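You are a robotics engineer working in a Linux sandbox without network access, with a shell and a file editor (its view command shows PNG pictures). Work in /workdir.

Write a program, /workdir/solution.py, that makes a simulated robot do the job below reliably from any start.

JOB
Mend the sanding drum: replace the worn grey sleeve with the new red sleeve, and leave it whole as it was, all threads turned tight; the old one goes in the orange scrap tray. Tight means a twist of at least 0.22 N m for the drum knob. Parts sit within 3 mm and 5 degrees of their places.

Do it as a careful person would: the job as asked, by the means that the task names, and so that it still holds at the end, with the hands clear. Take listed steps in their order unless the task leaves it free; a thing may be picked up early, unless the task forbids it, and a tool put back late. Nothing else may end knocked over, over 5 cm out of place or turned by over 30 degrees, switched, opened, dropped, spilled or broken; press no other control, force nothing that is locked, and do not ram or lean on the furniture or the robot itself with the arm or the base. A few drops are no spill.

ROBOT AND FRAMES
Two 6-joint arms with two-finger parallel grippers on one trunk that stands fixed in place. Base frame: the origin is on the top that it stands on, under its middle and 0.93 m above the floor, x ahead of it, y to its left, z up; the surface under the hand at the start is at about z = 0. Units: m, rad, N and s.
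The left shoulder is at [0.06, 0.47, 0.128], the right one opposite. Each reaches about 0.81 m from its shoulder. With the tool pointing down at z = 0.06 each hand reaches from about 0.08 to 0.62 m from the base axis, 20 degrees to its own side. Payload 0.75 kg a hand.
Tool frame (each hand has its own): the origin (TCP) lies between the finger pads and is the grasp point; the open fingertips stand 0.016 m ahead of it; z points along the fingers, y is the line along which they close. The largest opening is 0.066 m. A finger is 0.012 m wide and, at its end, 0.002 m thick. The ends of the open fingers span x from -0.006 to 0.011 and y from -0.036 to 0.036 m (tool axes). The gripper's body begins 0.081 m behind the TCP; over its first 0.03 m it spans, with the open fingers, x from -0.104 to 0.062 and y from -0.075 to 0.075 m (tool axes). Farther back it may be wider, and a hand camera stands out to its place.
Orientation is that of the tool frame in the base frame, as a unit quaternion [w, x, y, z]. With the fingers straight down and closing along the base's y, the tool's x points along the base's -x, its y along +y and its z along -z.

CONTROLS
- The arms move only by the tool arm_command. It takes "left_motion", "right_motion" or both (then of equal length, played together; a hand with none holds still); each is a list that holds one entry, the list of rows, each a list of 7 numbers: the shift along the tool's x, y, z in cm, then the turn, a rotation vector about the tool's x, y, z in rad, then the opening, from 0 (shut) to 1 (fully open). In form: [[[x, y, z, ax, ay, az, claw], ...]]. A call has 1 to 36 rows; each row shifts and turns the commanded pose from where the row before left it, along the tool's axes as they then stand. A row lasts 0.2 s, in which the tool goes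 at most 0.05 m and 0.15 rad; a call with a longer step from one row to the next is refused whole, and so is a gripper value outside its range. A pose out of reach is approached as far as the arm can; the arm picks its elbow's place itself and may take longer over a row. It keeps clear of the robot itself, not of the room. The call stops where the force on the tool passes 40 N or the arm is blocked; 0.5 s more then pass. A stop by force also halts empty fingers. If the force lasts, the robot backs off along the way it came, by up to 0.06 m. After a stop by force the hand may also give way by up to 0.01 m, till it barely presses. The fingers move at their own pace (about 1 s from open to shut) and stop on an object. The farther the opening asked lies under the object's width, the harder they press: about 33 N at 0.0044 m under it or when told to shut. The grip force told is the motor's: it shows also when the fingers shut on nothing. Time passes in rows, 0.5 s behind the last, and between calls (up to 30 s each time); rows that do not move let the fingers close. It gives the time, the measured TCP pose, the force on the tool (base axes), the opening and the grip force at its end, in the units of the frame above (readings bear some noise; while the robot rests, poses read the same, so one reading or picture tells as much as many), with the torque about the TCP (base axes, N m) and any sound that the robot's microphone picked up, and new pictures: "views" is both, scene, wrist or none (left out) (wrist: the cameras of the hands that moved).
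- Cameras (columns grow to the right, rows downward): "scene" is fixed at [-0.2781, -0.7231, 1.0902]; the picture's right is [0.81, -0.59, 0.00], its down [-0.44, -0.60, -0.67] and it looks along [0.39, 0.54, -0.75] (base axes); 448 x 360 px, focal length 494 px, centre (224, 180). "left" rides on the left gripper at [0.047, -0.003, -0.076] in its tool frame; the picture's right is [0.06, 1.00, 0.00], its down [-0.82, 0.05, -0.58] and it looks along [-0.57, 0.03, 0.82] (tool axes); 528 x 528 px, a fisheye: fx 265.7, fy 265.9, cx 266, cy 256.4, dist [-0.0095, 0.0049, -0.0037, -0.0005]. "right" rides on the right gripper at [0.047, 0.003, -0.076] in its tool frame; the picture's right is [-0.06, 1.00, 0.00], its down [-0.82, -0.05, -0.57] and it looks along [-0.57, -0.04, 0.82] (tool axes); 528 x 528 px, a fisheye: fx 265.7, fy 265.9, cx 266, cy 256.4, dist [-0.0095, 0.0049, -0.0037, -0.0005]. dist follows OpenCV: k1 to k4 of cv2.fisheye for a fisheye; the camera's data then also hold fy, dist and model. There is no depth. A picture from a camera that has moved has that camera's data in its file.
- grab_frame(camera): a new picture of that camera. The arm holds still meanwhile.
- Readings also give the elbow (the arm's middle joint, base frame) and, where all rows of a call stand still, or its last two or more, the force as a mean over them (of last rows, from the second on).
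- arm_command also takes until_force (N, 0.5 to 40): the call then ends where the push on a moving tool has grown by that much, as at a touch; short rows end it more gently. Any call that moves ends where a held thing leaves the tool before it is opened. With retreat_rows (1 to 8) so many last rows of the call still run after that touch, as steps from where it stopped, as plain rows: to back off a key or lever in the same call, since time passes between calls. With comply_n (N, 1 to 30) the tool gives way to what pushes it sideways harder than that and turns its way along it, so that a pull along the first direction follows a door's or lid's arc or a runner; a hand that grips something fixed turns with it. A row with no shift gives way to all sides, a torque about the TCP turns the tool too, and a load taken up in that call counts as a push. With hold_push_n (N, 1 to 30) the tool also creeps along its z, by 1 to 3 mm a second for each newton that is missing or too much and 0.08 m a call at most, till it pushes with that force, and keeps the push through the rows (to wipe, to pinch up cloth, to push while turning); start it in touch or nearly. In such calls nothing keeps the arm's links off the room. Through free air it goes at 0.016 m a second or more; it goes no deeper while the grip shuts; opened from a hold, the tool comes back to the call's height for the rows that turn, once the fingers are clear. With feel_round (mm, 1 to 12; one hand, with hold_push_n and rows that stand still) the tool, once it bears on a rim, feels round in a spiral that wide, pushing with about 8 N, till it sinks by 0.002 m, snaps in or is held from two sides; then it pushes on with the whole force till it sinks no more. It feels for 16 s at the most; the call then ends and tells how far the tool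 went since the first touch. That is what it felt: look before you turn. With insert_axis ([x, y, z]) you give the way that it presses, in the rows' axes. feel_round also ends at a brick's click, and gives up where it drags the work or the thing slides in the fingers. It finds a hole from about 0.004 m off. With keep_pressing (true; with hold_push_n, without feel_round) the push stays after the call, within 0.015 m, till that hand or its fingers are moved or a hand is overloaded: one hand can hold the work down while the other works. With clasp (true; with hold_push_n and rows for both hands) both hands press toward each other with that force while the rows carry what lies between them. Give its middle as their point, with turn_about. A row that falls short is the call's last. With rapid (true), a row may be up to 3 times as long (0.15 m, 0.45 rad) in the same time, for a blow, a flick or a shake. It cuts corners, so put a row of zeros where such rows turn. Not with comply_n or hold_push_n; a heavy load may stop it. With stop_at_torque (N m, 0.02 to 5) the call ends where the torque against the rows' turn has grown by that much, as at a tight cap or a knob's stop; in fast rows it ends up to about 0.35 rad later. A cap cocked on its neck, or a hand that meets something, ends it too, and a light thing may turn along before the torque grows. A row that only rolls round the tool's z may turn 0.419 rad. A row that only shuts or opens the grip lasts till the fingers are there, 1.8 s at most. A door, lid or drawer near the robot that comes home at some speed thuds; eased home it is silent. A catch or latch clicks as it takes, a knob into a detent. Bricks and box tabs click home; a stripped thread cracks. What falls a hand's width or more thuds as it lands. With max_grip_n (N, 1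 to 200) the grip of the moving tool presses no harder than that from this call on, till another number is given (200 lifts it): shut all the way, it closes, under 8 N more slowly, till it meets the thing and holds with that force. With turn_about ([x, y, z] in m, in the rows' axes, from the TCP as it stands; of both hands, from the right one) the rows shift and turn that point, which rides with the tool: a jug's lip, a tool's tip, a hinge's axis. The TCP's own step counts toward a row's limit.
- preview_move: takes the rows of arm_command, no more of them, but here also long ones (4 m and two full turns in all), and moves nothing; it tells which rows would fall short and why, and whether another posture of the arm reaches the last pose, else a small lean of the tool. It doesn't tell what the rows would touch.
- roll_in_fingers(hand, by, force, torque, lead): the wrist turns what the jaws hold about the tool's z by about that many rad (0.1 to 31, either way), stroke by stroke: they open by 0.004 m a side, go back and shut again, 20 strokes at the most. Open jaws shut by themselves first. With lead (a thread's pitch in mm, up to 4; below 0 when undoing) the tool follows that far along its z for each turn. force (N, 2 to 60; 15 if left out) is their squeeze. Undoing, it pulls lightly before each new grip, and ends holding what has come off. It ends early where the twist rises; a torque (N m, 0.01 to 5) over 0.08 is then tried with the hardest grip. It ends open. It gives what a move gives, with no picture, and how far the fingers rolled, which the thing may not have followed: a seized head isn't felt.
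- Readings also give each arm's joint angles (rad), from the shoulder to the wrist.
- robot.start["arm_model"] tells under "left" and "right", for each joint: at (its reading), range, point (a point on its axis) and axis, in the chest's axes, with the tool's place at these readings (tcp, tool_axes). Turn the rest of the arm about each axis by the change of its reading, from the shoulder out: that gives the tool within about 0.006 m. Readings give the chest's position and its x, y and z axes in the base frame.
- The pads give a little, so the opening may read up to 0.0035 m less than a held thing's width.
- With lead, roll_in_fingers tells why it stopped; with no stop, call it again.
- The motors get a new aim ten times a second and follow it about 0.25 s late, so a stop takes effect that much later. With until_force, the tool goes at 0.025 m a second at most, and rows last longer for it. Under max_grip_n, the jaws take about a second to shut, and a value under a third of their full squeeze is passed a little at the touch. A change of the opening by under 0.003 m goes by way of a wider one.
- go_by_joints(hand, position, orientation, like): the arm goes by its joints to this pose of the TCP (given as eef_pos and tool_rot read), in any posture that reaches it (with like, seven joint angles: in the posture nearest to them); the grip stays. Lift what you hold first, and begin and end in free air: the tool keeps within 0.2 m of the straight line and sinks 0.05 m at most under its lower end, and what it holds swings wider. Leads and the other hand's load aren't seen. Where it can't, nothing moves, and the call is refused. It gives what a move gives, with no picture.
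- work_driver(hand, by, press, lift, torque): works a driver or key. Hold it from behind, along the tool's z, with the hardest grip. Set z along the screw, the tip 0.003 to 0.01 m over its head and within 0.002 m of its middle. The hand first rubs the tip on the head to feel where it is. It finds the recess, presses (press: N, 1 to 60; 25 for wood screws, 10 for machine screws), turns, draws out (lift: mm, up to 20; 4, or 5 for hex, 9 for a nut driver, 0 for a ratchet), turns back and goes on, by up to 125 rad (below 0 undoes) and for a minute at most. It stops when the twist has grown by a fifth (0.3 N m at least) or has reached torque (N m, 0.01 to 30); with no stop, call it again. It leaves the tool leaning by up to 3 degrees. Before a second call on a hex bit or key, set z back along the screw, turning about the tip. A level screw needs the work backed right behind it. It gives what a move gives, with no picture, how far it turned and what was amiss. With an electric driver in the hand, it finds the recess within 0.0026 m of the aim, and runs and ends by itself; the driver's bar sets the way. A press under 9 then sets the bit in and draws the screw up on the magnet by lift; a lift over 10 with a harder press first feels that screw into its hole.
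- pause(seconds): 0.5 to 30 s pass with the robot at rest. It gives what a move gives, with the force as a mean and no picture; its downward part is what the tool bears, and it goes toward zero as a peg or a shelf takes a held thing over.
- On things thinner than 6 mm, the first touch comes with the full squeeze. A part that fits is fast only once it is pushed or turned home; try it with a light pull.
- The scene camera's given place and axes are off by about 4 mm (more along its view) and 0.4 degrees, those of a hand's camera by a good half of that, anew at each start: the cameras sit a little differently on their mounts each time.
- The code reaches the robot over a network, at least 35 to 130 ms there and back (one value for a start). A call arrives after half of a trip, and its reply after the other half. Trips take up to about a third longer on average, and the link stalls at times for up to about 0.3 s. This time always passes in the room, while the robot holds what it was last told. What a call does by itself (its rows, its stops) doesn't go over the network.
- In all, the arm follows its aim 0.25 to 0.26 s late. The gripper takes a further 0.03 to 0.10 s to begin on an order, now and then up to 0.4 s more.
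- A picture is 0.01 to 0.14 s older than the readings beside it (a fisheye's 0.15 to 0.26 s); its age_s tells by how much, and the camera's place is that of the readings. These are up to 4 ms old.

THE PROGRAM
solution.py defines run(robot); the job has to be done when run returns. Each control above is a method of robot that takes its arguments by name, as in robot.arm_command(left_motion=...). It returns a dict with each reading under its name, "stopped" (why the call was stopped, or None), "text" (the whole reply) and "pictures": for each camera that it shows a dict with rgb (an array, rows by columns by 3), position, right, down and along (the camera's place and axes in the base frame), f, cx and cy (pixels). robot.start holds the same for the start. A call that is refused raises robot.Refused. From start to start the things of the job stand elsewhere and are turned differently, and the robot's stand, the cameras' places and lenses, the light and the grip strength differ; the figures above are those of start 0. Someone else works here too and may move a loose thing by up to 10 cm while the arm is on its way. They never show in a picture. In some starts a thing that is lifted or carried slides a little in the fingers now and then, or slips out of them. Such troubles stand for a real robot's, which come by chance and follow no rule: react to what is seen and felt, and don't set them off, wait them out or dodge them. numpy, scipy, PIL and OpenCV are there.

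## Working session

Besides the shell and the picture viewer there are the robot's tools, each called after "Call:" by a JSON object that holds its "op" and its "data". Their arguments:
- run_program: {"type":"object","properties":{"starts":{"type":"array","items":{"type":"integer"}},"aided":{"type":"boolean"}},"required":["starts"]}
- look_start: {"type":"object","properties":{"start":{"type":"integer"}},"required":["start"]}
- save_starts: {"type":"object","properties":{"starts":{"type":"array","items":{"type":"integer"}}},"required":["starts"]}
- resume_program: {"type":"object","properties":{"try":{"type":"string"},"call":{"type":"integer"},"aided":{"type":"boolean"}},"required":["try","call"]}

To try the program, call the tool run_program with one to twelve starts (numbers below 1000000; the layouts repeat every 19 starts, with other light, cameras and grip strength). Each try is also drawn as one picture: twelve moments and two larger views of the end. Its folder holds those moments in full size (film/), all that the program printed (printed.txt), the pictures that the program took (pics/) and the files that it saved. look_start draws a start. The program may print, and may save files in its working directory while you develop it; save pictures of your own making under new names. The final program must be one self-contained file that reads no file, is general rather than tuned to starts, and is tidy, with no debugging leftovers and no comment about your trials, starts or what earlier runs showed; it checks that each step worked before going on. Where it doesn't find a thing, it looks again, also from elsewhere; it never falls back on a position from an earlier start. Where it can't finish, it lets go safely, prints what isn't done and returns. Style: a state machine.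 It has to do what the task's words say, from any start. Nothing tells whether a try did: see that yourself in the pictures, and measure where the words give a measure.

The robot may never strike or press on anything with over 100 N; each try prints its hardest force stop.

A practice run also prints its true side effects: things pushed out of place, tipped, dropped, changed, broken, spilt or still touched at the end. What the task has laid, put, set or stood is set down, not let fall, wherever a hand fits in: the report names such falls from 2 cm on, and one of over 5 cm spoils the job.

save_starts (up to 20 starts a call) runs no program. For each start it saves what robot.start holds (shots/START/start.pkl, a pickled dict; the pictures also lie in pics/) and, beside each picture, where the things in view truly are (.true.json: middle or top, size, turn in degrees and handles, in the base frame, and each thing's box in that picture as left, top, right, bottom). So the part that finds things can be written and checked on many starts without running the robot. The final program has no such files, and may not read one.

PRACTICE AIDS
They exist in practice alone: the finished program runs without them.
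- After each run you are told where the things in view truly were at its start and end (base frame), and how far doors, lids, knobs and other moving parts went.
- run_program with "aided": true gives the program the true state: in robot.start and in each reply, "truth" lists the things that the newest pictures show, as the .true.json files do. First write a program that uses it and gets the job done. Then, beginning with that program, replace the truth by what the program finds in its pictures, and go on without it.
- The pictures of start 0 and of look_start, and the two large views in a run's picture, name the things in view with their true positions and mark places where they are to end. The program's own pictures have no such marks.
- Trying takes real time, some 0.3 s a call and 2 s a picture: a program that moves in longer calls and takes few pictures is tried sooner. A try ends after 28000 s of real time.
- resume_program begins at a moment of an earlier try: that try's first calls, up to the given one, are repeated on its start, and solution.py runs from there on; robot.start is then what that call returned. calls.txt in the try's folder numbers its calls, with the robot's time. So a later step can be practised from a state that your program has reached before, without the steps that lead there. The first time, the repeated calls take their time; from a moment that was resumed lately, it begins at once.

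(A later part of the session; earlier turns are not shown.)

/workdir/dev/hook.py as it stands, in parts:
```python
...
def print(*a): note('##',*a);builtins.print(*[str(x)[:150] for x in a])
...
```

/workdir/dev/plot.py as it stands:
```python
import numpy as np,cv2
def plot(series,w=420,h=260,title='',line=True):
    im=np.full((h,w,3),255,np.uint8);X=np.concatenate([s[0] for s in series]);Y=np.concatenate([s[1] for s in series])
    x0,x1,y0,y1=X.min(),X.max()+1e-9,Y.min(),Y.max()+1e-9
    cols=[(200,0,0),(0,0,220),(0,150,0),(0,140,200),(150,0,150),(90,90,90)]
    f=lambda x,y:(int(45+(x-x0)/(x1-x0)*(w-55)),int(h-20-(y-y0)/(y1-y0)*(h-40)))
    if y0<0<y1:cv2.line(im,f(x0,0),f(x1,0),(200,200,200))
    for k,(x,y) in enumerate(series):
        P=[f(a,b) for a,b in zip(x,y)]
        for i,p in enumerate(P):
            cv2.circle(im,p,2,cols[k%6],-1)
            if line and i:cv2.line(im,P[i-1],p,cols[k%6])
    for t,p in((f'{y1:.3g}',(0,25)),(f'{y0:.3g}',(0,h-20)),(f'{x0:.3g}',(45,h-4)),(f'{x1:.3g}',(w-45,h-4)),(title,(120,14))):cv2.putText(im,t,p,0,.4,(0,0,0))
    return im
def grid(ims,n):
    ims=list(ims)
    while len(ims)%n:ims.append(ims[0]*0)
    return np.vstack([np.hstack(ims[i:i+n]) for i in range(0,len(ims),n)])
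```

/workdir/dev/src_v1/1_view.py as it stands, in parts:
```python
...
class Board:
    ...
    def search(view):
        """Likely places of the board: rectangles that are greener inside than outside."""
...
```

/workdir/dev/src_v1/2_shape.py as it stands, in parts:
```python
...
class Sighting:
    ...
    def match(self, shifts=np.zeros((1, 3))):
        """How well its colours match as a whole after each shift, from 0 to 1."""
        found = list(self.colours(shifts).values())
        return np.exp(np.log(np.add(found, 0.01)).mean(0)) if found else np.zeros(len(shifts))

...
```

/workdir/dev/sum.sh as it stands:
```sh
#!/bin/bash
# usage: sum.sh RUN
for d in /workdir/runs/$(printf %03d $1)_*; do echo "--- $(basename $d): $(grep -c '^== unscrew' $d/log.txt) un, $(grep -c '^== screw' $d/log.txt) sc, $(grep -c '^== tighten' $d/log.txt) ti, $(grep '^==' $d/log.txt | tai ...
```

```bash
cd /workdir && cat > dev/fits.py <<'E'
import sys,glob,re,collections
out=collections.defaultdict(list)
for r in sys.argv[1:]:
  for d in sorted(glob.glob(f'/workdir/runs/{int(r):03d}_*')):
    cur=None
    for l in open(d+'/log.txt'):
        if l.startswith('=='):
            m=re.match(r'== (\w+) (\w+) t=(\d+)',l)
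            if cur: out[cur[0]].append((int(m[3])-cur[1],cur[2],d.split('/')[-1]))
            cur=[m[2],int(m[3]),[]] if m[1]=='fit' else None
        elif cur and 'offset' in l: cur[2].append(eval(l.split('offset')[1]))
for k,v in out.items():
    print(k,sorted(len(x[1]) for x in v))
    for x in sorted(v,key=lambda x:-len(x[1]))[:5]:print('   ',x[2],x[0],'s',' '.join(f'({a:.1f},{b:.1f},{c:.1f})' for a,b,c in x[1]))
E
python dev/fits.py 18 20 23
```

```text
red [3, 3, 3, 3, 3, 3, 3, 3, 3, 3, 3, 3, 4, 4, 4, 4, 4, 4, 4, 5, 5, 5, 5, 6, 6, 7, 11, 11]
    018_start14 31 s (1.7,-2.5,118.5) (1.3,-2.6,115.8) (1.3,-2.7,115.6) (1.2,-2.6,115.6) (0.2,-0.1,108.7) (0.7,-2.7,113.9) (0.8,-2.7,113.7) (0.8,-2.7,113.6) (0.7,-2.7,113.8) (1.4,-0.8,106.1) (-0.9,-0.3,36.0)
    023_start3005 34 s (0.4,-3.7,121.6) (0.3,-2.4,114.8) (0.1,-2.6,115.2) (0.2,-2.5,115.1) (2.4,-3.3,114.3) (0.4,-2.9,115.1) (0.6,-2.7,114.8) (0.4,-2.5,115.0) (0.3,-2.6,115.1) (0.5,-0.5,100.7) (0.2,-0.8,35.9)
    020_start6 29 s (1.8,-1.0,116.3) (-1.9,-0.5,114.2) (1.8,0.2,114.2) (-0.2,-0.2,116.1) (0.9,0.5,106.9) (1.2,0.8,38.1) (0.0,0.2,35.9)
    020_start19 19 s (1.7,-0.6,116.0) (0.2,0.1,115.9) (1.6,0.7,107.6) (1.2,-0.2,42.2) (1.2,-0.5,41.7) (0.8,-0.0,41.5)
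    023_start3001 27 s (0.9,-1.0,117.8) (-0.6,-1.3,111.1) (0.1,-0.1,115.3) (0.3,-0.2,106.5) (0.8,-0.9,39.3) (0.5,-1.0,36.0)
yellow [3, 3, 3, 3, 3, 3, 3, 3, 3, 4, 4, 4, 4, 4, 5, 5, 5, 5, 5, 5, 6, 6, 6, 7, 7, 7, 7, 8, 10]
    023_start3002 32 s (1.0,-0.4,117.1) (1.0,0.2,108.8) (0.2,1.0,115.4) (0.6,0.9,109.3) (2.6,0.4,112.2) (-1.1,-0.8,116.7) (-0.9,-1.8,111.4) (-0.8,-0.5,116.0) (0.9,0.2,108.0) (0.5,-0.1,76.2)
    020_start26 25 s (0.4,-0.9,114.9) (1.1,-0.7,111.2) (2.1,1.1,113.5) (-1.1,0.1,118.4) (-0.3,-1.2,116.8) (0.6,-0.1,106.9) (0.0,-0.2,78.2) (-0.0,-0.2,77.0)
    018_start14 30 s (2.3,-0.7,113.9) (-2.4,-0.7,116.3) (0.2,0.9,116.5) (0.6,0.9,108.7) (0.5,1.4,115.3) (0.7,0.9,105.1) (1.3,0.9,74.5)
    020_start1003 26 s (2.2,-1.1,114.4) (0.2,-1.0,115.1) (-1.5,-1.0,110.5) (0.7,1.4,114.9) (1.3,0.7,107.5) (-0.3,0.5,77.6) (-0.1,-0.4,77.3)
    023_start3001 28 s (-0.1,-1.7,117.3) (-0.0,0.0,109.2) (1.6,1.2,115.6) (-0.6,0.2,117.3) (-0.6,1.0,105.0) (0.3,1.6,78.3) (0.2,1.1,74.2)
washer [3, 3, 3, 3, 3, 3, 3, 4, 4, 4, 4, 4, 4, 4, 4, 5, 5, 5, 6, 6, 6, 7, 8, 8, 9, 9, 10, 10]
    020_start18 40 s (-1.1,0.6,140.9) (0.7,-0.3,138.6) (1.1,-0.6,135.5) (-0.3,-0.9,136.7) (-1.0,0.4,138.4) (0.4,0.7,136.6) (1.8,2.1,135.9) (-0.1,-0.1,139.2) (-0.0,-0.6,127.3) (0.4,0.2,113.5)
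    020_start23 46 s (-0.8,2.5,140.2) (0.8,-1.7,137.0) (3.1,-1.0,137.5) (-1.8,-1.7,136.8) (1.0,1.5,134.7) (1.9,1.0,137.5) (0.1,1.3,138.4) (0.6,0.4,137.8) (0.0,0.1,127.8) (0.5,0.2,111.7)
    018_start14 35 s (-0.5,-0.9,137.5) (-0.2,0.7,137.7) (1.7,2.7,134.7) (-1.7,-0.7,141.0) (2.2,1.6,134.9) (0.1,-0.2,136.9) (0.1,0.1,130.6) (0.8,0.5,115.2) (0.9,0.3,111.7)
    023_start2003 37 s (2.5,1.3,139.1) (-0.6,0.3,138.7) (-0.5,1.6,134.7) (0.3,-0.1,137.6) (0.6,1.8,134.5) (1.3,-0.5,138.0) (-0.8,-0.3,137.2) (-0.1,-0.3,127.4) (-0.2,0.3,112.8)
    018_start13 31 s (-0.5,1.6,140.8) (1.4,1.7,135.6) (-0.8,-1.2,139.6) (2.1,1.3,135.1) (2.3,1.4,134.9) (0.1,0.7,137.3) (0.0,-0.3,126.3) (0.5,-0.6,111.6)
knob [2, 2, 2, 2, 2, 2, 2, 2, 2, 2, 3, 3, 3, 3, 3, 3, 3, 3, 3, 4, 4, 5, 5, 6, 6, 7, 10]
    020_start18 40 s (-0.5,1.3,140.8) (1.0,-1.6,140.4) (0.1,-0.9,139.4) (-0.7,-0.7,138.2) (0.1,-0.9,134.5) (-0.6,0.8,136.6) (-0.2,-0.5,137.2) (-0.3,-0.2,134.0) (-0.2,0.3,136.5) (-0.6,1.0,130.0)
    023_start3002 27 s (-0.9,2.5,136.9) (0.6,-1.8,141.0) (1.1,-0.9,140.6) (0.4,-0.4,137.5) (0.6,-1.8,134.8) (-0.1,-0.6,136.7) (-0.1,0.9,131.2)
    020_start105 20 s (1.0,1.7,139.6) (-0.7,-0.3,136.9) (-0.8,-1.9,136.3) (-1.0,-0.4,137.8) (-0.2,0.4,137.6) (-0.2,0.8,131.4)
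    023_start3011 23 s (0.9,-0.0,139.7) (2.9,-1.5,134.9) (0.4,0.2,139.0) (1.4,0.7,134.3) (-0.2,-0.2,137.9) (0.5,0.1,131.6)
    018_start11 20 s (1.9,0.5,138.4) (1.1,2.2,138.4) (0.2,2.0,140.1) (0.6,0.5,138.4) (-0.3,-0.1,130.1)
```

```bash
cd /workdir && cat > dev/slides.py <<'E'
import sys,glob,re,numpy as np
for r in sys.argv[1:]:
  for d in sorted(glob.glob(f'/workdir/runs/{int(r):03d}_*')):
    last=None
    for l in open(d+'/log.txt'):
        if l.startswith('=='):
            st=l.split()[1]
            if st in('fetch','unscrew','screw','tighten'):last=None
        m=re.search(r'held (\w+) ([\d.]+).*?tilt (\d+).*in tool (\[.*\])',l)
        if m:
            v=np.array(eval(m[4]))
            if last is not None and np.linalg.norm(v-last)>2.0 or int(m[3])>6: print(d.split('/')[-1],st,m[1],m[2],'tilt',m[3],last,v)
            last=v
E
python dev/slides.py 18 20 23
```

```text
018_start13 fit red 0.87 tilt 2 [ 1.3 -0.3 37.9] [ 2.  -0.5 40.2]
018_start14 deliver red 0.95 tilt 10 [ 0.7 -0.1 38.4] [ 0.9  0.1 38.5]
018_start15 fit yellow 0.84 tilt 6 [ 2.3 -0.1 37.3] [-0.4 -0.3 37.1]
018_start15 deliver knob 0.99 tilt 3 [ 0.5  0.1 29.4] [ 1.1  0.2 33.2]
020_start17 deliver red 0.95 tilt 10 [ 1.8  0.1 35.4] [ 1.9  0.1 35.3]
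020_start19 deliver knob 0.98 tilt 3 [-0.   0.4 28.4] [ 0.6  0.3 30.6]
020_start26 deliver grey 0.96 tilt 1 [ 2.8  0.1 37.3] [ 2.7 -0.  46.9]
023_start2003 set_down knob 0.95 tilt 4 [-1.3 -0.  29.7] [-0.3 -0.1 31.7]
023_start2003 deliver red 0.96 tilt 7 [ 2.2 -0.  37.6] [ 2.   0.1 40.4]
023_start3005 deliver knob 0.99 tilt 0 [ 2.5  0.  29.4] [ 2.5 -0.1 33.1]
023_start3005 deliver yellow 0.94 tilt 7 [ 1.7 -0.1 37.4] [ 1.7 -0.1 37.5]
023_start3005 deliver red 0.93 tilt 11 [ 2.2 -0.3 37.4] [ 2.3 -0.3 37.3]
023_start3008 deliver knob 0.96 tilt 5 [-1.  -0.2 28.1] [ 0.4 -0.2 30.9]
023_start3010 deliver yellow 0.96 tilt 8 [ 2.2 -0.1 39.3] [ 2.1 -0.1 39.3]
023_start3011 fit red 0.93 tilt 7 [ 0.6  0.1 38.9] [ 3.9  0.5 38.3]
```

Call:
{"op": "run_program", "data": {"starts": [3012,3013,3014,3015,3016,3017,3018,3019,3020,3021,3022,3023], "aided": true}}

```text
start 3012: the program ran to its end; ended at 699 s after 395 calls; force stops 0; side effects: none; picture: runs/024_start3012/film.png
truly, at the start (base frame, m): sanding drum stand middle [0.257, 0.017, 0.079], turned -87.0 degrees; new red sleeve middle [0.308, 0.153, 0.03], turned -76.0 degrees; yellow sleeve middle [0.257, 0.017, 0.104], turned -87.0 degrees; flange washer middle [0.257, 0.017, 0.129], turned -87.0 degrees; drum knob middle [0.257, 0.017, 0.146], turned -87.0 degrees; worn grey sleeve middle [0.257, 0.017, 0.066], turned -87.0 degrees; scrap top [0.283, -0.172, 0.015], turned -81.0 degrees; orange scrap tray middle [0.283, -0.172, 0.025], turned -81.0 degrees; sanding drum kit board middle [0.296, 0.053, 0.006], turned -81.0 degrees; sanding drum leaflet middle [0.645, 0.062, 0.133], turned -86.0 degrees
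truly, at the end (base frame, m): sanding drum stand middle [0.256, 0.02, 0.079], turned -88.0 degrees; new red sleeve middle [0.255, 0.02, 0.066], turned -81.0 degrees; yellow sleeve middle [0.256, 0.02, 0.104], turned -91.0 degrees; flange washer middle [0.256, 0.02, 0.129], turned -93.0 degrees; drum knob middle [0.256, 0.02, 0.146], turned -36.0 degrees; worn grey sleeve middle [0.282, -0.171, 0.034], turned -87.0 degrees; scrap top [0.282, -0.172, 0.015], turned -81.0 degrees; long cardboard box middle [0.39, -0.68, 0.1], turned -178.0 degrees; orange scrap tray middle [0.282, -0.172, 0.025], turned -81.0 degrees; spare bar lamp middle [0.178, 0.767, 0.011], turned -172.0 degrees; end chest top drawer middle [0.164, -0.58, -0.145], slid to 0.0 (shut 0.0, open 0.42)
truly, parts that move: end chest top drawer slides from 0 (shut) to 420 (open) mm: 0 at the start, 0 to 0 on the way, 0 at the end
Done: the drum has its new sleeve, the knob is tight and the worn sleeve is in the tray.

start 3013: the program ran to its end; ended at 761 s after 433 calls; force stops 0; side effects: none; picture: runs/024_start3013/film.png
truly, at the start (base frame, m): sanding drum stand middle [0.289, -0.001, 0.079], turned -73.0 degrees; new red sleeve middle [0.182, 0.222, 0.03], turned -8.0 degrees; yellow sleeve middle [0.289, -0.001, 0.104], turned -73.0 degrees; flange washer middle [0.289, -0.001, 0.129], turned -73.0 degrees; drum knob middle [0.289, -0.001, 0.146], turned -73.0 degrees; worn grey sleeve middle [0.289, -0.001, 0.066], turned -73.0 degrees; scrap top [0.213, -0.189, 0.015], turned -95.0 degrees; orange scrap tray middle [0.213, -0.189, 0.025], turned -95.0 degrees; sanding drum kit board middle [0.281, 0.026, 0.006], turned -95.0 degrees; sanding drum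 leaflet middle [0.591, -0.021, 0.133], turned -86.0 degrees
truly, at the end (base frame, m): sanding drum stand middle [0.289, -0.003, 0.079], turned -74.0 degrees; new red sleeve middle [0.29, -0.002, 0.066], turned -12.0 degrees; yellow sleeve middle [0.29, -0.003, 0.104], turned -78.0 degrees; flange washer middle [0.289, -0.003, 0.129], turned -75.0 degrees; drum knob middle [0.289, -0.003, 0.146], turned 43.0 degrees; worn grey sleeve middle [0.214, -0.19, 0.034], turned -72.0 degrees; scrap top [0.213, -0.189, 0.015], turned -95.0 degrees; long cardboard box middle [0.29, -0.68, 0.1], turned -178.0 degrees; orange scrap tray middle [0.213, -0.189, 0.025], turned -95.0 degrees
Done: the drum has its new sleeve, the knob is tight and the worn sleeve is in the tray.

start 3014: the program ran to its end; ended at 700 s after 383 calls; force stops 0; side effects: none; picture: runs/024_start3014/film.png
truly, at the start (base frame, m): sanding drum stand middle [0.224, -0.118, 0.079], turned -98.0 degrees; new red sleeve middle [0.256, 0.152, 0.03], turned -68.0 degrees; yellow sleeve middle [0.224, -0.118, 0.104], turned -98.0 degrees; flange washer middle [0.224, -0.118, 0.129], turned -98.0 degrees; drum knob middle [0.224, -0.118, 0.146], turned -98.0 degrees; worn grey sleeve middle [0.224, -0.118, 0.066], turned -98.0 degrees; scrap top [0.209, -0.282, 0.015], turned -86.0 degrees; orange scrap tray middle [0.209, -0.282, 0.025], turned -86.0 degrees; sanding drum leaflet middle [0.614, -0.206, 0.133], turned -88.0 degrees; spare bar lamp middle [0.128, 0.667, 0.011], turned -172.0 degrees; sanding drum kit board middle [0.245, -0.059, 0.006], turned -86.0 degrees
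truly, at the end (base frame, m): sanding drum stand middle [0.223, -0.119, 0.079], turned -98.0 degrees; new red sleeve middle [0.223, -0.119, 0.066], turned -69.0 degrees; yellow sleeve middle [0.223, -0.119, 0.104], turned -102.0 degrees; flange washer middle [0.223, -0.119, 0.129], turned -103.0 degrees; drum knob middle [0.223, -0.119, 0.146], turned 46.0 degrees; worn grey sleeve middle [0.209, -0.282, 0.034], turned -98.0 degrees; scrap top [0.209, -0.282, 0.015], turned -86.0 degrees; orange scrap tray middle [0.209, -0.282, 0.025], turned -86.0 degrees; long cardboard box middle [0.34, -0.78, 0.1], turned -178.0 degrees; spare bar lamp middle [0.128, 0.667, 0.011], turned -172.0 degrees; sanding drum leaflet middle [0.614, -0.206, 0.133], turned -88.0 degrees
Trouble in fetch: the knob is not where it was
Done: the drum has its new sleeve, the knob is tight and the worn sleeve is in the tray.

start 3015: the program ran to its end; ended at 693 s after 403 calls; force stops 0; side effects: none; picture: runs/024_start3015/film.png
truly, at the start (base frame, m): sanding drum stand middle [0.34, -0.064, 0.079], turned -90.0 degrees; new red sleeve middle [0.243, 0.068, 0.03], turned 22.0 degrees; yellow sleeve middle [0.34, -0.064, 0.104], turned -90.0 degrees; flange washer middle [0.34, -0.064, 0.129], turned -90.0 degrees; drum knob middle [0.34, -0.064, 0.146], turned -90.0 degrees; worn grey sleeve middle [0.34, -0.064, 0.066], turned -90.0 degrees; scrap top [0.179, -0.062, 0.015], turned 106.0 degrees; sanding drum kit board middle [0.283, -0.036, 0.006], turned -83.0 degrees; orange scrap tray middle [0.179, -0.062, 0.025], turned 106.0 degrees; sanding drum leaflet middle [0.626, -0.099, 0.133], turned -90.0 degrees
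truly, at the end (base frame, m): sanding drum stand middle [0.338, -0.064, 0.079], turned -89.0 degrees; new red sleeve middle [0.338, -0.063, 0.066], turned 22.0 degrees; yellow sleeve middle [0.338, -0.063, 0.104], turned -92.0 degrees; flange washer middle [0.339, -0.064, 0.129], turned -95.0 degrees; drum knob middle [0.338, -0.064, 0.146], turned 31.0 degrees; worn grey sleeve middle [0.178, -0.06, 0.034], turned -89.0 degrees; scrap top [0.179, -0.062, 0.015], turned 106.0 degrees; long cardboard box middle [0.34, -0.73, 0.1], turned -178.0 degrees; spare bar lamp middle [0.128, 0.717, 0.011], turned -172.0 degrees
Done: the drum has its new sleeve, the knob is tight and the worn sleeve is in the tray.

start 3016: the program ran to its end; ended at 694 s after 421 calls; force stops 0; side effects: none; picture: runs/024_start3016/film.png
truly, at the start (base frame, m): sanding drum stand middle [0.264, -0.058, 0.079], turned -112.0 degrees; new red sleeve middle [0.236, 0.163, 0.03], turned -115.0 degrees; yellow sleeve middle [0.264, -0.058, 0.104], turned -112.0 degrees; flange washer middle [0.264, -0.058, 0.129], turned -112.0 degrees; drum knob middle [0.264, -0.058, 0.146], turned -112.0 degrees; worn grey sleeve middle [0.264, -0.058, 0.066], turned -112.0 degrees; scrap top [0.186, -0.258, 0.015], turned -94.0 degrees; orange scrap tray middle [0.186, -0.258, 0.025], turned -94.0 degrees; sanding drum kit board middle [0.25, -0.042, 0.006], turned -94.0 degrees; sanding drum leaflet middle [0.578, -0.146, 0.133], turned -94.0 degrees
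truly, at the end (base frame, m): sanding drum stand middle [0.265, -0.062, 0.079], turned -115.0 degrees; new red sleeve middle [0.265, -0.062, 0.066], turned -122.0 degrees; yellow sleeve middle [0.265, -0.062, 0.104], turned -118.0 degrees; flange washer middle [0.265, -0.062, 0.129], turned -119.0 degrees; drum knob middle [0.265, -0.062, 0.146], turned -17.0 degrees; worn grey sleeve middle [0.185, -0.257, 0.034], turned -112.0 degrees; scrap top [0.186, -0.258, 0.015], turned -94.0 degrees; long cardboard box middle [0.29, -0.73, 0.1], turned -178.0 degrees; orange scrap tray middle [0.186, -0.258, 0.025], turned -94.0 degrees; sanding drum leaflet middle [0.578, -0.146, 0.133], turned -94.0 degrees
truly, parts that move: end chest top drawer slides from 0 (shut) to 420 (open) mm: 0 at the start, 0 to 0 on the way, 0 at the end
Trouble in fetch: the red is not where it was
Done: the drum has its new sleeve, the knob is tight and the worn sleeve is in the tray.

start 3017: the program ran to its end; ended at 645 s after 375 calls; force stops 0; side effects: none; picture: runs/024_start3017/film.png
truly, at the start (base frame, m): sanding drum stand middle [0.283, 0.025, 0.079], turned -77.0 degrees; new red sleeve middle [0.322, 0.188, 0.03], turned -46.0 degrees; yellow sleeve middle [0.283, 0.025, 0.104], turned -77.0 degrees; flange washer middle [0.283, 0.025, 0.129], turned -77.0 degrees; drum knob middle [0.283, 0.025, 0.146], turned -77.0 degrees; worn grey sleeve middle [0.283, 0.025, 0.066], turned -77.0 degrees; scrap top [0.221, -0.171, 0.015], turned -94.0 degrees; orange scrap tray middle [0.221, -0.171, 0.025], turned -94.0 degrees; sanding drum kit board middle [0.286, 0.045, 0.006], turned -94.0 degrees; sanding drum leaflet middle [0.65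, 0.01, 0.133], turned -79.0 degrees
truly, at the end (base frame, m): sanding drum stand middle [0.281, 0.026, 0.079], turned -79.0 degrees; new red sleeve middle [0.282, 0.026, 0.066], turned -50.0 degrees; yellow sleeve middle [0.281, 0.027, 0.104], turned -83.0 degrees; flange washer middle [0.281, 0.027, 0.129], turned -76.0 degrees; drum knob middle [0.281, 0.026, 0.146], turned -22.0 degrees; worn grey sleeve middle [0.219, -0.17, 0.034], turned -76.0 degrees; scrap top [0.221, -0.171, 0.015], turned -94.0 degrees; long cardboard box middle [0.39, -0.68, 0.1], turned -178.0 degrees; orange scrap tray middle [0.221, -0.171, 0.025], turned -94.0 degrees; spare bar lamp middle [0.178, 0.767, 0.011], turned -172.0 degrees
Done: the drum has its new sleeve, the knob is tight and the worn sleeve is in the tray.

start 3018: the program ran to its end; ended at 739 s after 409 calls; force stops 0; side effects: none; picture: runs/024_start3018/film.png
truly, at the start (base frame, m): sanding drum stand middle [0.371, 0.067, 0.079], turned -86.0 degrees; new red sleeve middle [0.221, 0.134, 0.03], turned -113.0 degrees; yellow sleeve middle [0.371, 0.067, 0.104], turned -86.0 degrees; flange washer middle [0.371, 0.067, 0.129], turned -86.0 degrees; drum knob middle [0.371, 0.067, 0.146], turned -86.0 degrees; worn grey sleeve middle [0.371, 0.067, 0.066], turned -86.0 degrees; scrap top [0.294, -0.164, 0.015], turned -89.0 degrees; orange scrap tray middle [0.294, -0.164, 0.025], turned -89.0 degrees; sanding drum kit board middle [0.341, 0.057, 0.006], turned -89.0 degrees; sanding drum leaflet middle [0.663, 0.013, 0.133], turned -91.0 degrees
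truly, at the end (base frame, m): sanding drum stand middle [0.371, 0.067, 0.079], turned -88.0 degrees; new red sleeve middle [0.371, 0.067, 0.066], turned -101.0 degrees; yellow sleeve middle [0.372, 0.068, 0.104], turned -91.0 degrees; flange washer middle [0.371, 0.067, 0.129], turned -93.0 degrees; drum knob middle [0.371, 0.067, 0.146], turned 172.0 degrees; worn grey sleeve middle [0.294, -0.162, 0.034], turned -84.0 degrees; scrap top [0.294, -0.164, 0.015], turned -89.0 degrees; long cardboard box middle [0.34, -0.68, 0.1], turned -178.0 degrees; orange scrap tray middle [0.294, -0.164, 0.025], turned -89.0 degrees; spare bar lamp middle [0.128, 0.767, 0.011], turned -172.0 degrees
Trouble in fetch: the knob is not where it was
Done: the drum has its new sleeve, the knob is tight and the worn sleeve is in the tray.

start 3019: the program ran to its end; ended at 653 s after 368 calls; force stops 0; side effects: none; picture: runs/024_start3019/film.png
truly, at the start (base frame, m): sanding drum stand middle [0.294, -0.045, 0.079], turned -44.0 degrees; new red sleeve middle [0.292, 0.13, 0.03], turned 103.0 degrees; yellow sleeve middle [0.294, -0.045, 0.104], turned -44.0 degrees; flange washer middle [0.294, -0.045, 0.129], turned -44.0 degrees; drum knob middle [0.294, -0.045, 0.146], turned -44.0 degrees; worn grey sleeve middle [0.294, -0.045, 0.066], turned -44.0 degrees; scrap top [0.285, -0.233, 0.015], turned -78.0 degrees; orange scrap tray middle [0.285, -0.233, 0.025], turned -78.0 degrees; sanding drum kit board middle [0.287, -0.007, 0.006], turned -78.0 degrees; sanding drum leaflet middle [0.68, -0.111, 0.133], turned -84.0 degrees
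truly, at the end (base frame, m): sanding drum stand middle [0.298, -0.048, 0.079], turned -49.0 degrees; new red sleeve middle [0.298, -0.049, 0.066], turned 95.0 degrees; yellow sleeve middle [0.298, -0.049, 0.104], turned -53.0 degrees; flange washer middle [0.297, -0.048, 0.129], turned -55.0 degrees; drum knob middle [0.298, -0.048, 0.146], turned -26.0 degrees; worn grey sleeve middle [0.283, -0.234, 0.034], turned -43.0 degrees; scrap top [0.285, -0.233, 0.015], turned -78.0 degrees; orange scrap tray middle [0.285, -0.233, 0.025], turned -78.0 degrees; long cardboard box middle [0.39, -0.73, 0.1], turned -178.0 degrees
Done: the drum has its new sleeve, the knob is tight and the worn sleeve is in the tray.

start 3020: the program ran to its end; ended at 633 s after 360 calls; force stops 0; side effects: none; picture: runs/024_start3020/film.png
truly, at the start (base frame, m): sanding drum stand middle [0.174, -0.021, 0.079], turned -65.0 degrees; new red sleeve middle [0.216, 0.162, 0.03], turned -40.0 degrees; yellow sleeve middle [0.174, -0.021, 0.104], turned -65.0 degrees; flange washer middle [0.174, -0.021, 0.129], turned -65.0 degrees; drum knob middle [0.174, -0.021, 0.146], turned -65.0 degrees; worn grey sleeve middle [0.174, -0.021, 0.066], turned -65.0 degrees; scrap top [0.225, -0.27, 0.015], turned -84.0 degrees; orange scrap tray middle [0.225, -0.27, 0.025], turned -84.0 degrees; sanding drum kit board middle [0.25, -0.046, 0.006], turned -84.0 degrees; sanding drum leaflet middle [0.603, 0.036, 0.133], turned -90.0 degrees
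truly, at the end (base frame, m): sanding drum stand middle [0.174, -0.021, 0.079], turned -66.0 degrees; new red sleeve middle [0.175, -0.022, 0.066], turned -42.0 degrees; yellow sleeve middle [0.175, -0.022, 0.104], turned -68.0 degrees; flange washer middle [0.174, -0.022, 0.129], turned -71.0 degrees; drum knob middle [0.174, -0.021, 0.146], turned 83.0 degrees; worn grey sleeve middle [0.225, -0.271, 0.034], turned -65.0 degrees; scrap top [0.225, -0.27, 0.015], turned -84.0 degrees; long cardboard box middle [0.29, -0.68, 0.1], turned -178.0 degrees; orange scrap tray middle [0.225, -0.27, 0.025], turned -84.0 degrees
truly, parts that move: end chest top drawer slides from 0 (shut) to 420 (open) mm: 0 at the start, 0 to 0 on the way, 0 at the end
Done: the drum has its new sleeve, the knob is tight and the worn sleeve is in the tray.

start 3021: the program ran to its end; ended at 725 s after 408 calls; force stops 0; side effects: none; picture: runs/024_start3021/film.png
truly, at the start (base frame, m): sanding drum stand middle [0.276, -0.001, 0.079], turned -52.0 degrees; new red sleeve middle [0.129, 0.009, 0.03], turned 23.0 degrees; yellow sleeve middle [0.276, -0.001, 0.104], turned -52.0 degrees; flange washer middle [0.276, -0.001, 0.129], turned -52.0 degrees; drum knob middle [0.276, -0.001, 0.146], turned -52.0 degrees; worn grey sleeve middle [0.276, -0.001, 0.066], turned -52.0 degrees; scrap top [0.208, -0.199, 0.015], turned -86.0 degrees; orange scrap tray middle [0.208, -0.199, 0.025], turned -86.0 degrees; sanding drum kit board middle [0.243, 0.024, 0.006], turned -86.0 degrees; sanding drum leaflet middle [0.605, -0.107, 0.133], turned -92.0 degrees
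truly, at the end (base frame, m): sanding drum stand middle [0.274, 0.0, 0.079], turned -57.0 degrees; new red sleeve middle [0.273, 0.0, 0.066], turned 16.0 degrees; yellow sleeve middle [0.274, 0.0, 0.104], turned -61.0 degrees; flange washer middle [0.274, 0.0, 0.129], turned -63.0 degrees; drum knob middle [0.274, 0.0, 0.146], turned 30.0 degrees; worn grey sleeve middle [0.205, -0.198, 0.034], turned -52.0 degrees; scrap top [0.208, -0.199, 0.015], turned -86.0 degrees; long cardboard box middle [0.29, -0.73, 0.1], turned -178.0 degrees; orange scrap tray middle [0.208, -0.199, 0.025], turned -86.0 degrees; spare bar lamp middle [0.078, 0.717, 0.011], turned -172.0 degrees
Trouble in fit: the stand is not where it was
Trouble in fetch: the knob is not where it was
Done: the drum has its new sleeve, the knob is tight and the worn sleeve is in the tray.

start 3022: the program ran to its end; ended at 713 s after 404 calls; force stops 0; side effects: none; picture: runs/024_start3022/film.png
truly, at the start (base frame, m): sanding drum stand middle [0.221, -0.091, 0.079], turned -101.0 degrees; new red sleeve middle [0.21, 0.148, 0.03], turned -43.0 degrees; yellow sleeve middle [0.221, -0.091, 0.104], turned -101.0 degrees; flange washer middle [0.221, -0.091, 0.129], turned -101.0 degrees; drum knob middle [0.221, -0.091, 0.146], turned -101.0 degrees; worn grey sleeve middle [0.221, -0.091, 0.066], turned -101.0 degrees; scrap top [0.211, -0.271, 0.015], turned -97.0 degrees; orange scrap tray middle [0.211, -0.271, 0.025], turned -97.0 degrees; sanding drum kit board middle [0.289, -0.06, 0.006], turned -97.0 degrees; sanding drum leaflet middle [0.629, -0.066, 0.133], turned -95.0 degrees; long cardboard box middle [0.34, -0.68, 0.1], turned -178.0 degrees
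truly, at the end (base frame, m): sanding drum stand middle [0.221, -0.092, 0.079], turned -102.0 degrees; new red sleeve middle [0.221, -0.092, 0.066], turned -44.0 degrees; yellow sleeve middle [0.221, -0.093, 0.104], turned -104.0 degrees; flange washer middle [0.221, -0.093, 0.129], turned -106.0 degrees; drum knob middle [0.221, -0.092, 0.146], turned -68.0 degrees; worn grey sleeve middle [0.213, -0.269, 0.034], turned -101.0 degrees; scrap top [0.211, -0.271, 0.015], turned -97.0 degrees; long cardboard box middle [0.34, -0.68, 0.1], turned -178.0 degrees; orange scrap tray middle [0.211, -0.271, 0.025], turned -97.0 degrees; sanding drum kit board middle [0.289, -0.06, 0.006], turned -97.0 degrees
Done: the drum has its new sleeve, the knob is tight and the worn sleeve is in the tray.

start 3023: the program ran to its end; ended at 903 s after 518 calls; force stops 0; side effects: none; picture: runs/024_start3023/film.png
truly, at the start (base frame, m): sanding drum stand middle [0.374, -0.027, 0.079], turned -107.0 degrees; new red sleeve middle [0.278, 0.154, 0.03], turned -12.0 degrees; yellow sleeve middle [0.374, -0.027, 0.104], turned -107.0 degrees; flange washer middle [0.374, -0.027, 0.129], turned -107.0 degrees; drum knob middle [0.374, -0.027, 0.146], turned -107.0 degrees; worn grey sleeve middle [0.374, -0.027, 0.066], turned -107.0 degrees; scrap top [0.257, -0.238, 0.015], turned -97.0 degrees; sanding drum kit board middle [0.333, -0.026, 0.006], turned -97.0 degrees; orange scrap tray middle [0.257, -0.238, 0.025], turned -97.0 degrees; sanding drum leaflet middle [0.676, 0.099, 0.133], turned -91.0 degrees
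truly, at the end (base frame, m): sanding drum stand middle [0.374, -0.027, 0.079], turned -107.0 degrees; new red sleeve middle [0.373, -0.027, 0.066], turned -13.0 degrees; yellow sleeve middle [0.374, -0.027, 0.104], turned -111.0 degrees; flange washer middle [0.374, -0.027, 0.129], turned -119.0 degrees; drum knob middle [0.374, -0.027, 0.146], turned 35.0 degrees; worn grey sleeve middle [0.259, -0.24, 0.034], turned -105.0 degrees; scrap top [0.257, -0.238, 0.015], turned -97.0 degrees; long cardboard box middle [0.39, -0.68, 0.1], turned -178.0 degrees; orange scrap tray middle [0.257, -0.238, 0.025], turned -97.0 degrees; end chest top drawer middle [0.164, -0.58, -0.145], slid to 0.0 (shut 0.0, open 0.42)
truly, parts that move: end chest top drawer slides from 0 (shut) to 420 (open) mm: 0 at the start, 0 to 0 on the way, 0 at the end
Trouble in fetch: the red is not where it was
Done: the drum has its new sleeve, the knob is tight and the worn sleeve is in the tray.
```

```bash
cd /workdir && sed -i 's/| cut -c1/| grep -v -E "torque grew|## Done" | cut -c1/' dev/sum.sh && dev/sum.sh 24; python dev/slides.py 24
```

```text
--- 024_start3012: 8 un, 8 sc, 1 ti, == finish knob t=694 real=1129
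--- 024_start3013: 8 un, 8 sc, 1 ti, == finish knob t=757 real=1185
--- 024_start3014: 8 un, 8 sc, 1 ti, == finish knob t=697 real=1106
350:   TRUTH knob [0.332, -0.212, 0.023] 0 -> [0.3, -0.262, 0.023] 0
353:## Trouble in fetch: the knob is not where it was
--- 024_start3015: 8 un, 8 sc, 1 ti, == finish knob t=688 real=1086
--- 024_start3016: 8 un, 8 sc, 1 ti, == finish knob t=690 real=1126
195:   TRUTH red [0.236, 0.162, 0.03] 0 -> [0.307, 0.158, 0.03] 0
198:## Trouble in fetch: the red is not where it was
--- 024_start3017: 8 un, 8 sc, 1 ti, == finish knob t=640 real=1070
--- 024_start3018: 9 un, 8 sc, 1 ti, == finish knob t=734 real=1141
344:   TRUTH knob [0.379, 0.2, 0.023] 0 -> [0.447, 0.251, 0.023] 0
347:## Trouble in fetch: the knob is not where it was
--- 024_start3019: 9 un, 8 sc, 1 ti, == finish knob t=648 real=1048
--- 024_start3020: 8 un, 8 sc, 1 ti, == finish knob t=628 real=1047
--- 024_start3021: 8 un, 8 sc, 1 ti, == finish knob t=720 real=1146
288:## Trouble in fit: the stand is not where it was
334:   TRUTH knob [0.27, 0.208, 0.023] 0 -> [0.27, 0.129, 0.023] 0
337:## Trouble in fetch: the knob is not where it was
--- 024_start3022: 8 un, 8 sc, 1 ti, == finish knob t=709 real=1138
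--- 024_start3023: 8 un, 8 sc, 1 ti, == finish knob t=899 real=1452
204:   TRUTH red [0.278, 0.154, 0.03] 0 -> [0.323, 0.196, 0.03] 0
207:## Trouble in fetch: the red is not where it was
024_start3013 fit washer 0.85 tilt 2 [ 1.7 -0.1 21.7] [-0.  -0.2 24.8]
024_start3016 deliver red 0.92 tilt 10 [ 1.3 -0.2 38.9] [ 1.2 -0.2 39. ]
024_start3016 deliver knob 0.98 tilt 6 [-0.5 -0.2 31.6] [ 0.7 -0.2 35.2]
024_start3018 fit washer 0.86 tilt 2 [ 1.6  0.1 22.8] [ 0.   0.2 26.2]
024_start3019 deliver red 0.96 tilt 10 [ 2.3  0.1 37.8] [ 2.3  0.1 37.8]
024_start3023 deliver red 0.98 tilt 2 [ 3.5 -0.1 37.7] [ 3.7 -0.1 43.8]
024_start3023 deliver knob 0.97 tilt 12 [-0.3  0.  29.4] [ 2.8 -0.2 37.8]
024_start3023 fit knob 0.95 tilt 8 [ 2.8 -0.2 37.8] [ 2.8 -0.3 37.8]
024_start3023 fit knob 0.95 tilt 8 [ 2.8 -0.3 37.8] [ 2.8 -0.3 37.8]
```

```bash
cd /workdir && cat dev/ld.py dev/m5.py; sed -n 278,289p runs/024_start3021/log.txt | cut -c1-250; grep -n -A22 "== lift knob" runs/024_start3023/log.txt | tail -23 | cut -c1-230; python - <<'E'
import json,glob
f=sorted(glob.glob('/workdir/shots/*/*.true.json')+glob.glob('/workdir/shots/*/*/*.true.json'))[0]
for t in json.load(open(f)):print(t)
E
```

```text
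import sys,glob,pickle,time,json
from common import start,truth,dots
from plot import grid as sheet
def build(*names):
    return ''.join(open(f).read() for f in sorted(glob.glob('/workdir/src/[0-9]*.py')) if not names or f.split('/')[-1][0] in names)
exec(compile(build(),'sol','exec'))
np.set_printoptions(linewidth=200,suppress=True,precision=4)
def quat(q): return Rotation.from_quat(np.roll(q,-1)).as_matrix()
def log(n,s='*'): return pickle.load(open(sorted(glob.glob(f'/workdir/runs/{n:03d}_start{s}'))[0]+'/log.pkl','rb'))
def view(L,i):
    v=L['views'][i];V=View(v['pic']);V.t,V.R,V.mat=v['t'],v['R'],v['mat'];V.hide_fingers(v['p'],v['Rt'],v['open']);return V,v
from ld import *
ims=[]
for r,s,i,name in eval(sys.argv[1]):
    L=log(r,s);V,v=view(L,i)
    p,R=v['things'][name]
    front=[Sighting(V,SHAPES[v['part']],v['p']+v['Rt']@v['grip'][0],v['Rt']@v['grip'][1])] if v['grip'] else []
    st=Sighting(V,drum(v['stack']),*v['things']['stand'],front)
    e=st if name=='stand' else Sighting(V,SHAPES[name],p,R,front+[st])
    f=e.search_level(0.006,(0,),turn=.12)
    print(s,i,'eye',e.eye(),'agree',f.agree,f.colours(),f.exposed(),(f.p-p)*1000)
    im=V.rgb[...,::-1].astype(np.uint8).copy();uv=V.project(p+UP*.02);x,y=uv.astype(int)
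    k=4 if name!='stand' else 1.6;w=int(440/k);x0,y0=max(x-w//2,0),max(y-w//2,0)
    im=cv2.resize(im[y0:y0+w,x0:x0+w],None,fx=k,fy=k,interpolation=cv2.INTER_CUBIC)
    P,T=f.edges()
    for u in V.project(P@f.R.T+f.p):cv2.circle(im,tuple(((u-[x0,y0]+.5)*k).astype(int)),1,(0,255,0),-1)
    for u in f.paint(np.zeros((1,3)))[0][0]:cv2.circle(im,tuple(((u-[x0,y0]+.5)*k).astype(int)),1,(255,0,255),-1)
    ims.append(cv2.copyMakeBorder(im,0,440-im.shape[0],0,440-im.shape[1],0))
cv2.imwrite('z.png',sheet(ims,min(len(ims),4)))
  [62] t454 r n 96 p [274.9, -2.3, 214.7] ax [1.  0.4] yaw 0 off [-0.5, 2.4, 0.1] [-1.1 -0.   1.7] o 0.0247 F [-5.0, -12.0, -5.4] elb 0.698
      held washer 0.96 {'steel': 0.46} x0.75 [273.7, -2.3, 191.9] tilt 1 err [1.1, 1.5, -0.1] T[0.274, -0.001, 0.198] -54.0 tilt 1 in tool [1.6, -0.1, 22.8]
== fit washer t=454 real=706
  [63] t458 r n 69 p [274.8, -4.5, 174.7] ax [-0.2  0.9] yaw 0 off [-1.6, 3.1, 0.3] [-0.9 -0.   1.4] o 0.0247 F [-0.1, 0.8, -3.7] elb 0.906
      held washer 0.96 {'steel': 0.48} x0.75 [273.0, -4.2, 152.0] tilt 1 err [-0.4, 0.4, -0.0] T[0.275, -0.002, 0.158] -53.0 tilt 0 in tool [1.7, -0.1, 22.8]
      sight stand 0.88 {'blue': 0.78, 'black': 0.1, 'yellow': 0.78} x0.57 [272.2, -3.3, 12.1] tilt 1 err [-1.6, 0.2, 0.6] T[0.276, -0.001, 0.079] -52.0 tilt 0
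      offset [-0.7, -0.4, 139.9]
  [64] t461 r n 65 p [276.9, -4.7, 169.6] ax [0.9 0.8] yaw 0 off [-0.8, 2.5, 0.7] [-1.1 -0.1  1.7] o 0.0247 F [4.6, 6.9, 3.0] elb 0.942
      held washer 0.93 {'steel': 0.5} x0.75 [275.7, -4.4, 146.7] tilt 1 err [0.1, 1.3, 0.7] T[0.277, -0.003, 0.152] -53.0 tilt 1 in tool [1.6, -0.1, 22.9]
      sight stand None
## Trouble in fit: the stand is not where it was
== recover washer t=461 real=721
394:== lift knob t=643 real=1012
395-  [88] t645 r n 36 p [390.9, -191.2, 58.0] ax [ 0.1 -0.1] yaw 0 off [0.1, 1.1, 1.0] [-1.1  0.6  0.9] o 0.0344 F [2.7, 1.7, -3.6] elb 1.669
396-      held knob 0.97 {'black': 0.91, 'brass': 0.85} x0.82 [391.2, -191.2, 28.6] tilt 1 err [0.2, -1.1, -0.9] T[0.392, -0.193, 0.041] -60.0 tilt 0 in tool [-0.3, 0.0, 29.4]
397-== deliver knob t=645 real=1018
398-  [89] t657 r n 227 p [375.1, -26.4, 211.4] ax [2.1 3. ] yaw -167 off [-0.2, 0.3, 1.7] [-0.9  1.1 -0.1] o 0.0344 F [-8.0, -11.7, -5.8] elb 0.517
399-      held knob 0.97 {'black': 0.58, 'brass': 0.07} x0.88 [379.2, -23.6, 173.8] tilt 12 err [-0.3, -0.5, -0.9] T[0.378, -0.027, 0.186] 133.0 tilt 13 in tool [2.8, -0.2, 37.8]
400-== fit knob t=657 real=1035
401-  [90] t666 r n 170 p [376.8, -23.2, 187.4] ax [-4.4  4.2] yaw -165 off [-0.5, 0.6, 1.7] [-1.  1. -0.] o 0.0344 F [-10.0, -11.3, -5.8] elb 0.483
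402-      held knob 0.95 {'black': 0.62, 'brass': 0.19} x0.88 [376.6, -19.4, 149.6] tilt 8 err [-1.7, -0.6, -1.0] T[0.378, -0.023, 0.162] 135.0 tilt 9 in tool [2.8, -0.3, 37.8]
403-      sight stand 0.78 {'blue': 0.75, 'yellow': 0.87, 'steel': 0.4} x0.71 [372.9, -24.9, 11.8] tilt 0 err [-0.2, -0.5, 0.3] T[0.374, -0.027, 0.079] -107.0 tilt 0
404-      offset [3.3, 5.1, 137.8]
405-  [91] t666 r n 170 p [377.0, -23.3, 187.4] ax [-4.4  4.2] yaw -165 off [-0.5, 0.3, 1.7] [-1.  1. -0.] o 0.0344 F [-10.0, -11.3, -5.8] elb 0.483
406-      held knob 0.95 {'black': 0.63, 'brass': 0.2} x0.88 [376.8, -19.6, 149.7] tilt 8 err [-1.5, -0.8, -0.9] T[0.378, -0.023, 0.162] 135.0 tilt 9 in tool [2.8, -0.3, 37.8]
407-      sight stand 0.69 {'blue': 0.74, 'red': 0.35, 'yellow': 0.83, 'steel': 0.37} x0.70 [373.1, -25.0, 12.1] tilt 1 err [-0.8, -1.0, 0.6] T[0.374, -0.027, 0.079] -107.0 tilt 0
408-      offset [4.9, 5.8, 137.6]
409-  [92] t674 r n 166 p [374.5, -25.1, 183.9] ax [-5.2  3.8] yaw -165 off [-0.4, 0.3, 1.3] [-1.  1.  0.] o 0.0344 F [4.7, 6.2, 0.4] elb 0.525
410-      held knob 0.97 {'black': 0.65, 'brass': 0.37} x0.88 [373.0, -21.8, 146.4] tilt 6 err [-0.7, -0.8, -0.2] T[0.374, -0.025, 0.158] 135.0 tilt 6 in tool [2.1, -0.3, 37.6]
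411-      sight stand 0.74 {'blue': 0.74, 'yellow': 0.82, 'steel': 0.37} x0.72 [373.2, -25.0, 12.1] tilt 0 err [-0.6, -0.9, 0.6] T[0.374, -0.027, 0.079] -107.0 tilt 0
412-      offset [0.8, 3.3, 134.3]
413-  [93] t680 r n 173 p [375.9, -25.5, 183.8] ax [-3.8  2.8] yaw -166 off [-0.3, 0.0, 1.4] [-0.9  0.9 -0.1] o 0.0344 F [8.7, 12.8, 6.5] elb 0.518
414-      held knob 0.97 {'black': 0.62, 'brass': 0.3} x0.88 [375.4, -22.9, 146.3] tilt 6 err [-0.6, -0.7, -0.3] T[0.376, -0.026, 0.158] 134.0 tilt 6 in tool [2.1, -0.2, 37.6]
415-      sight stand 0.72 {'blue': 0.74, 'yellow': 0.81, 'steel': 0.37} x0.70 [373.3, -25.1, 11.4] tilt 0 err [-0.5, -1.0, -0.1] T[0.374, -0.027, 0.079] -107.0 tilt 0
416-      offset [3.1, 2.3, 134.9]
time_s
things
```

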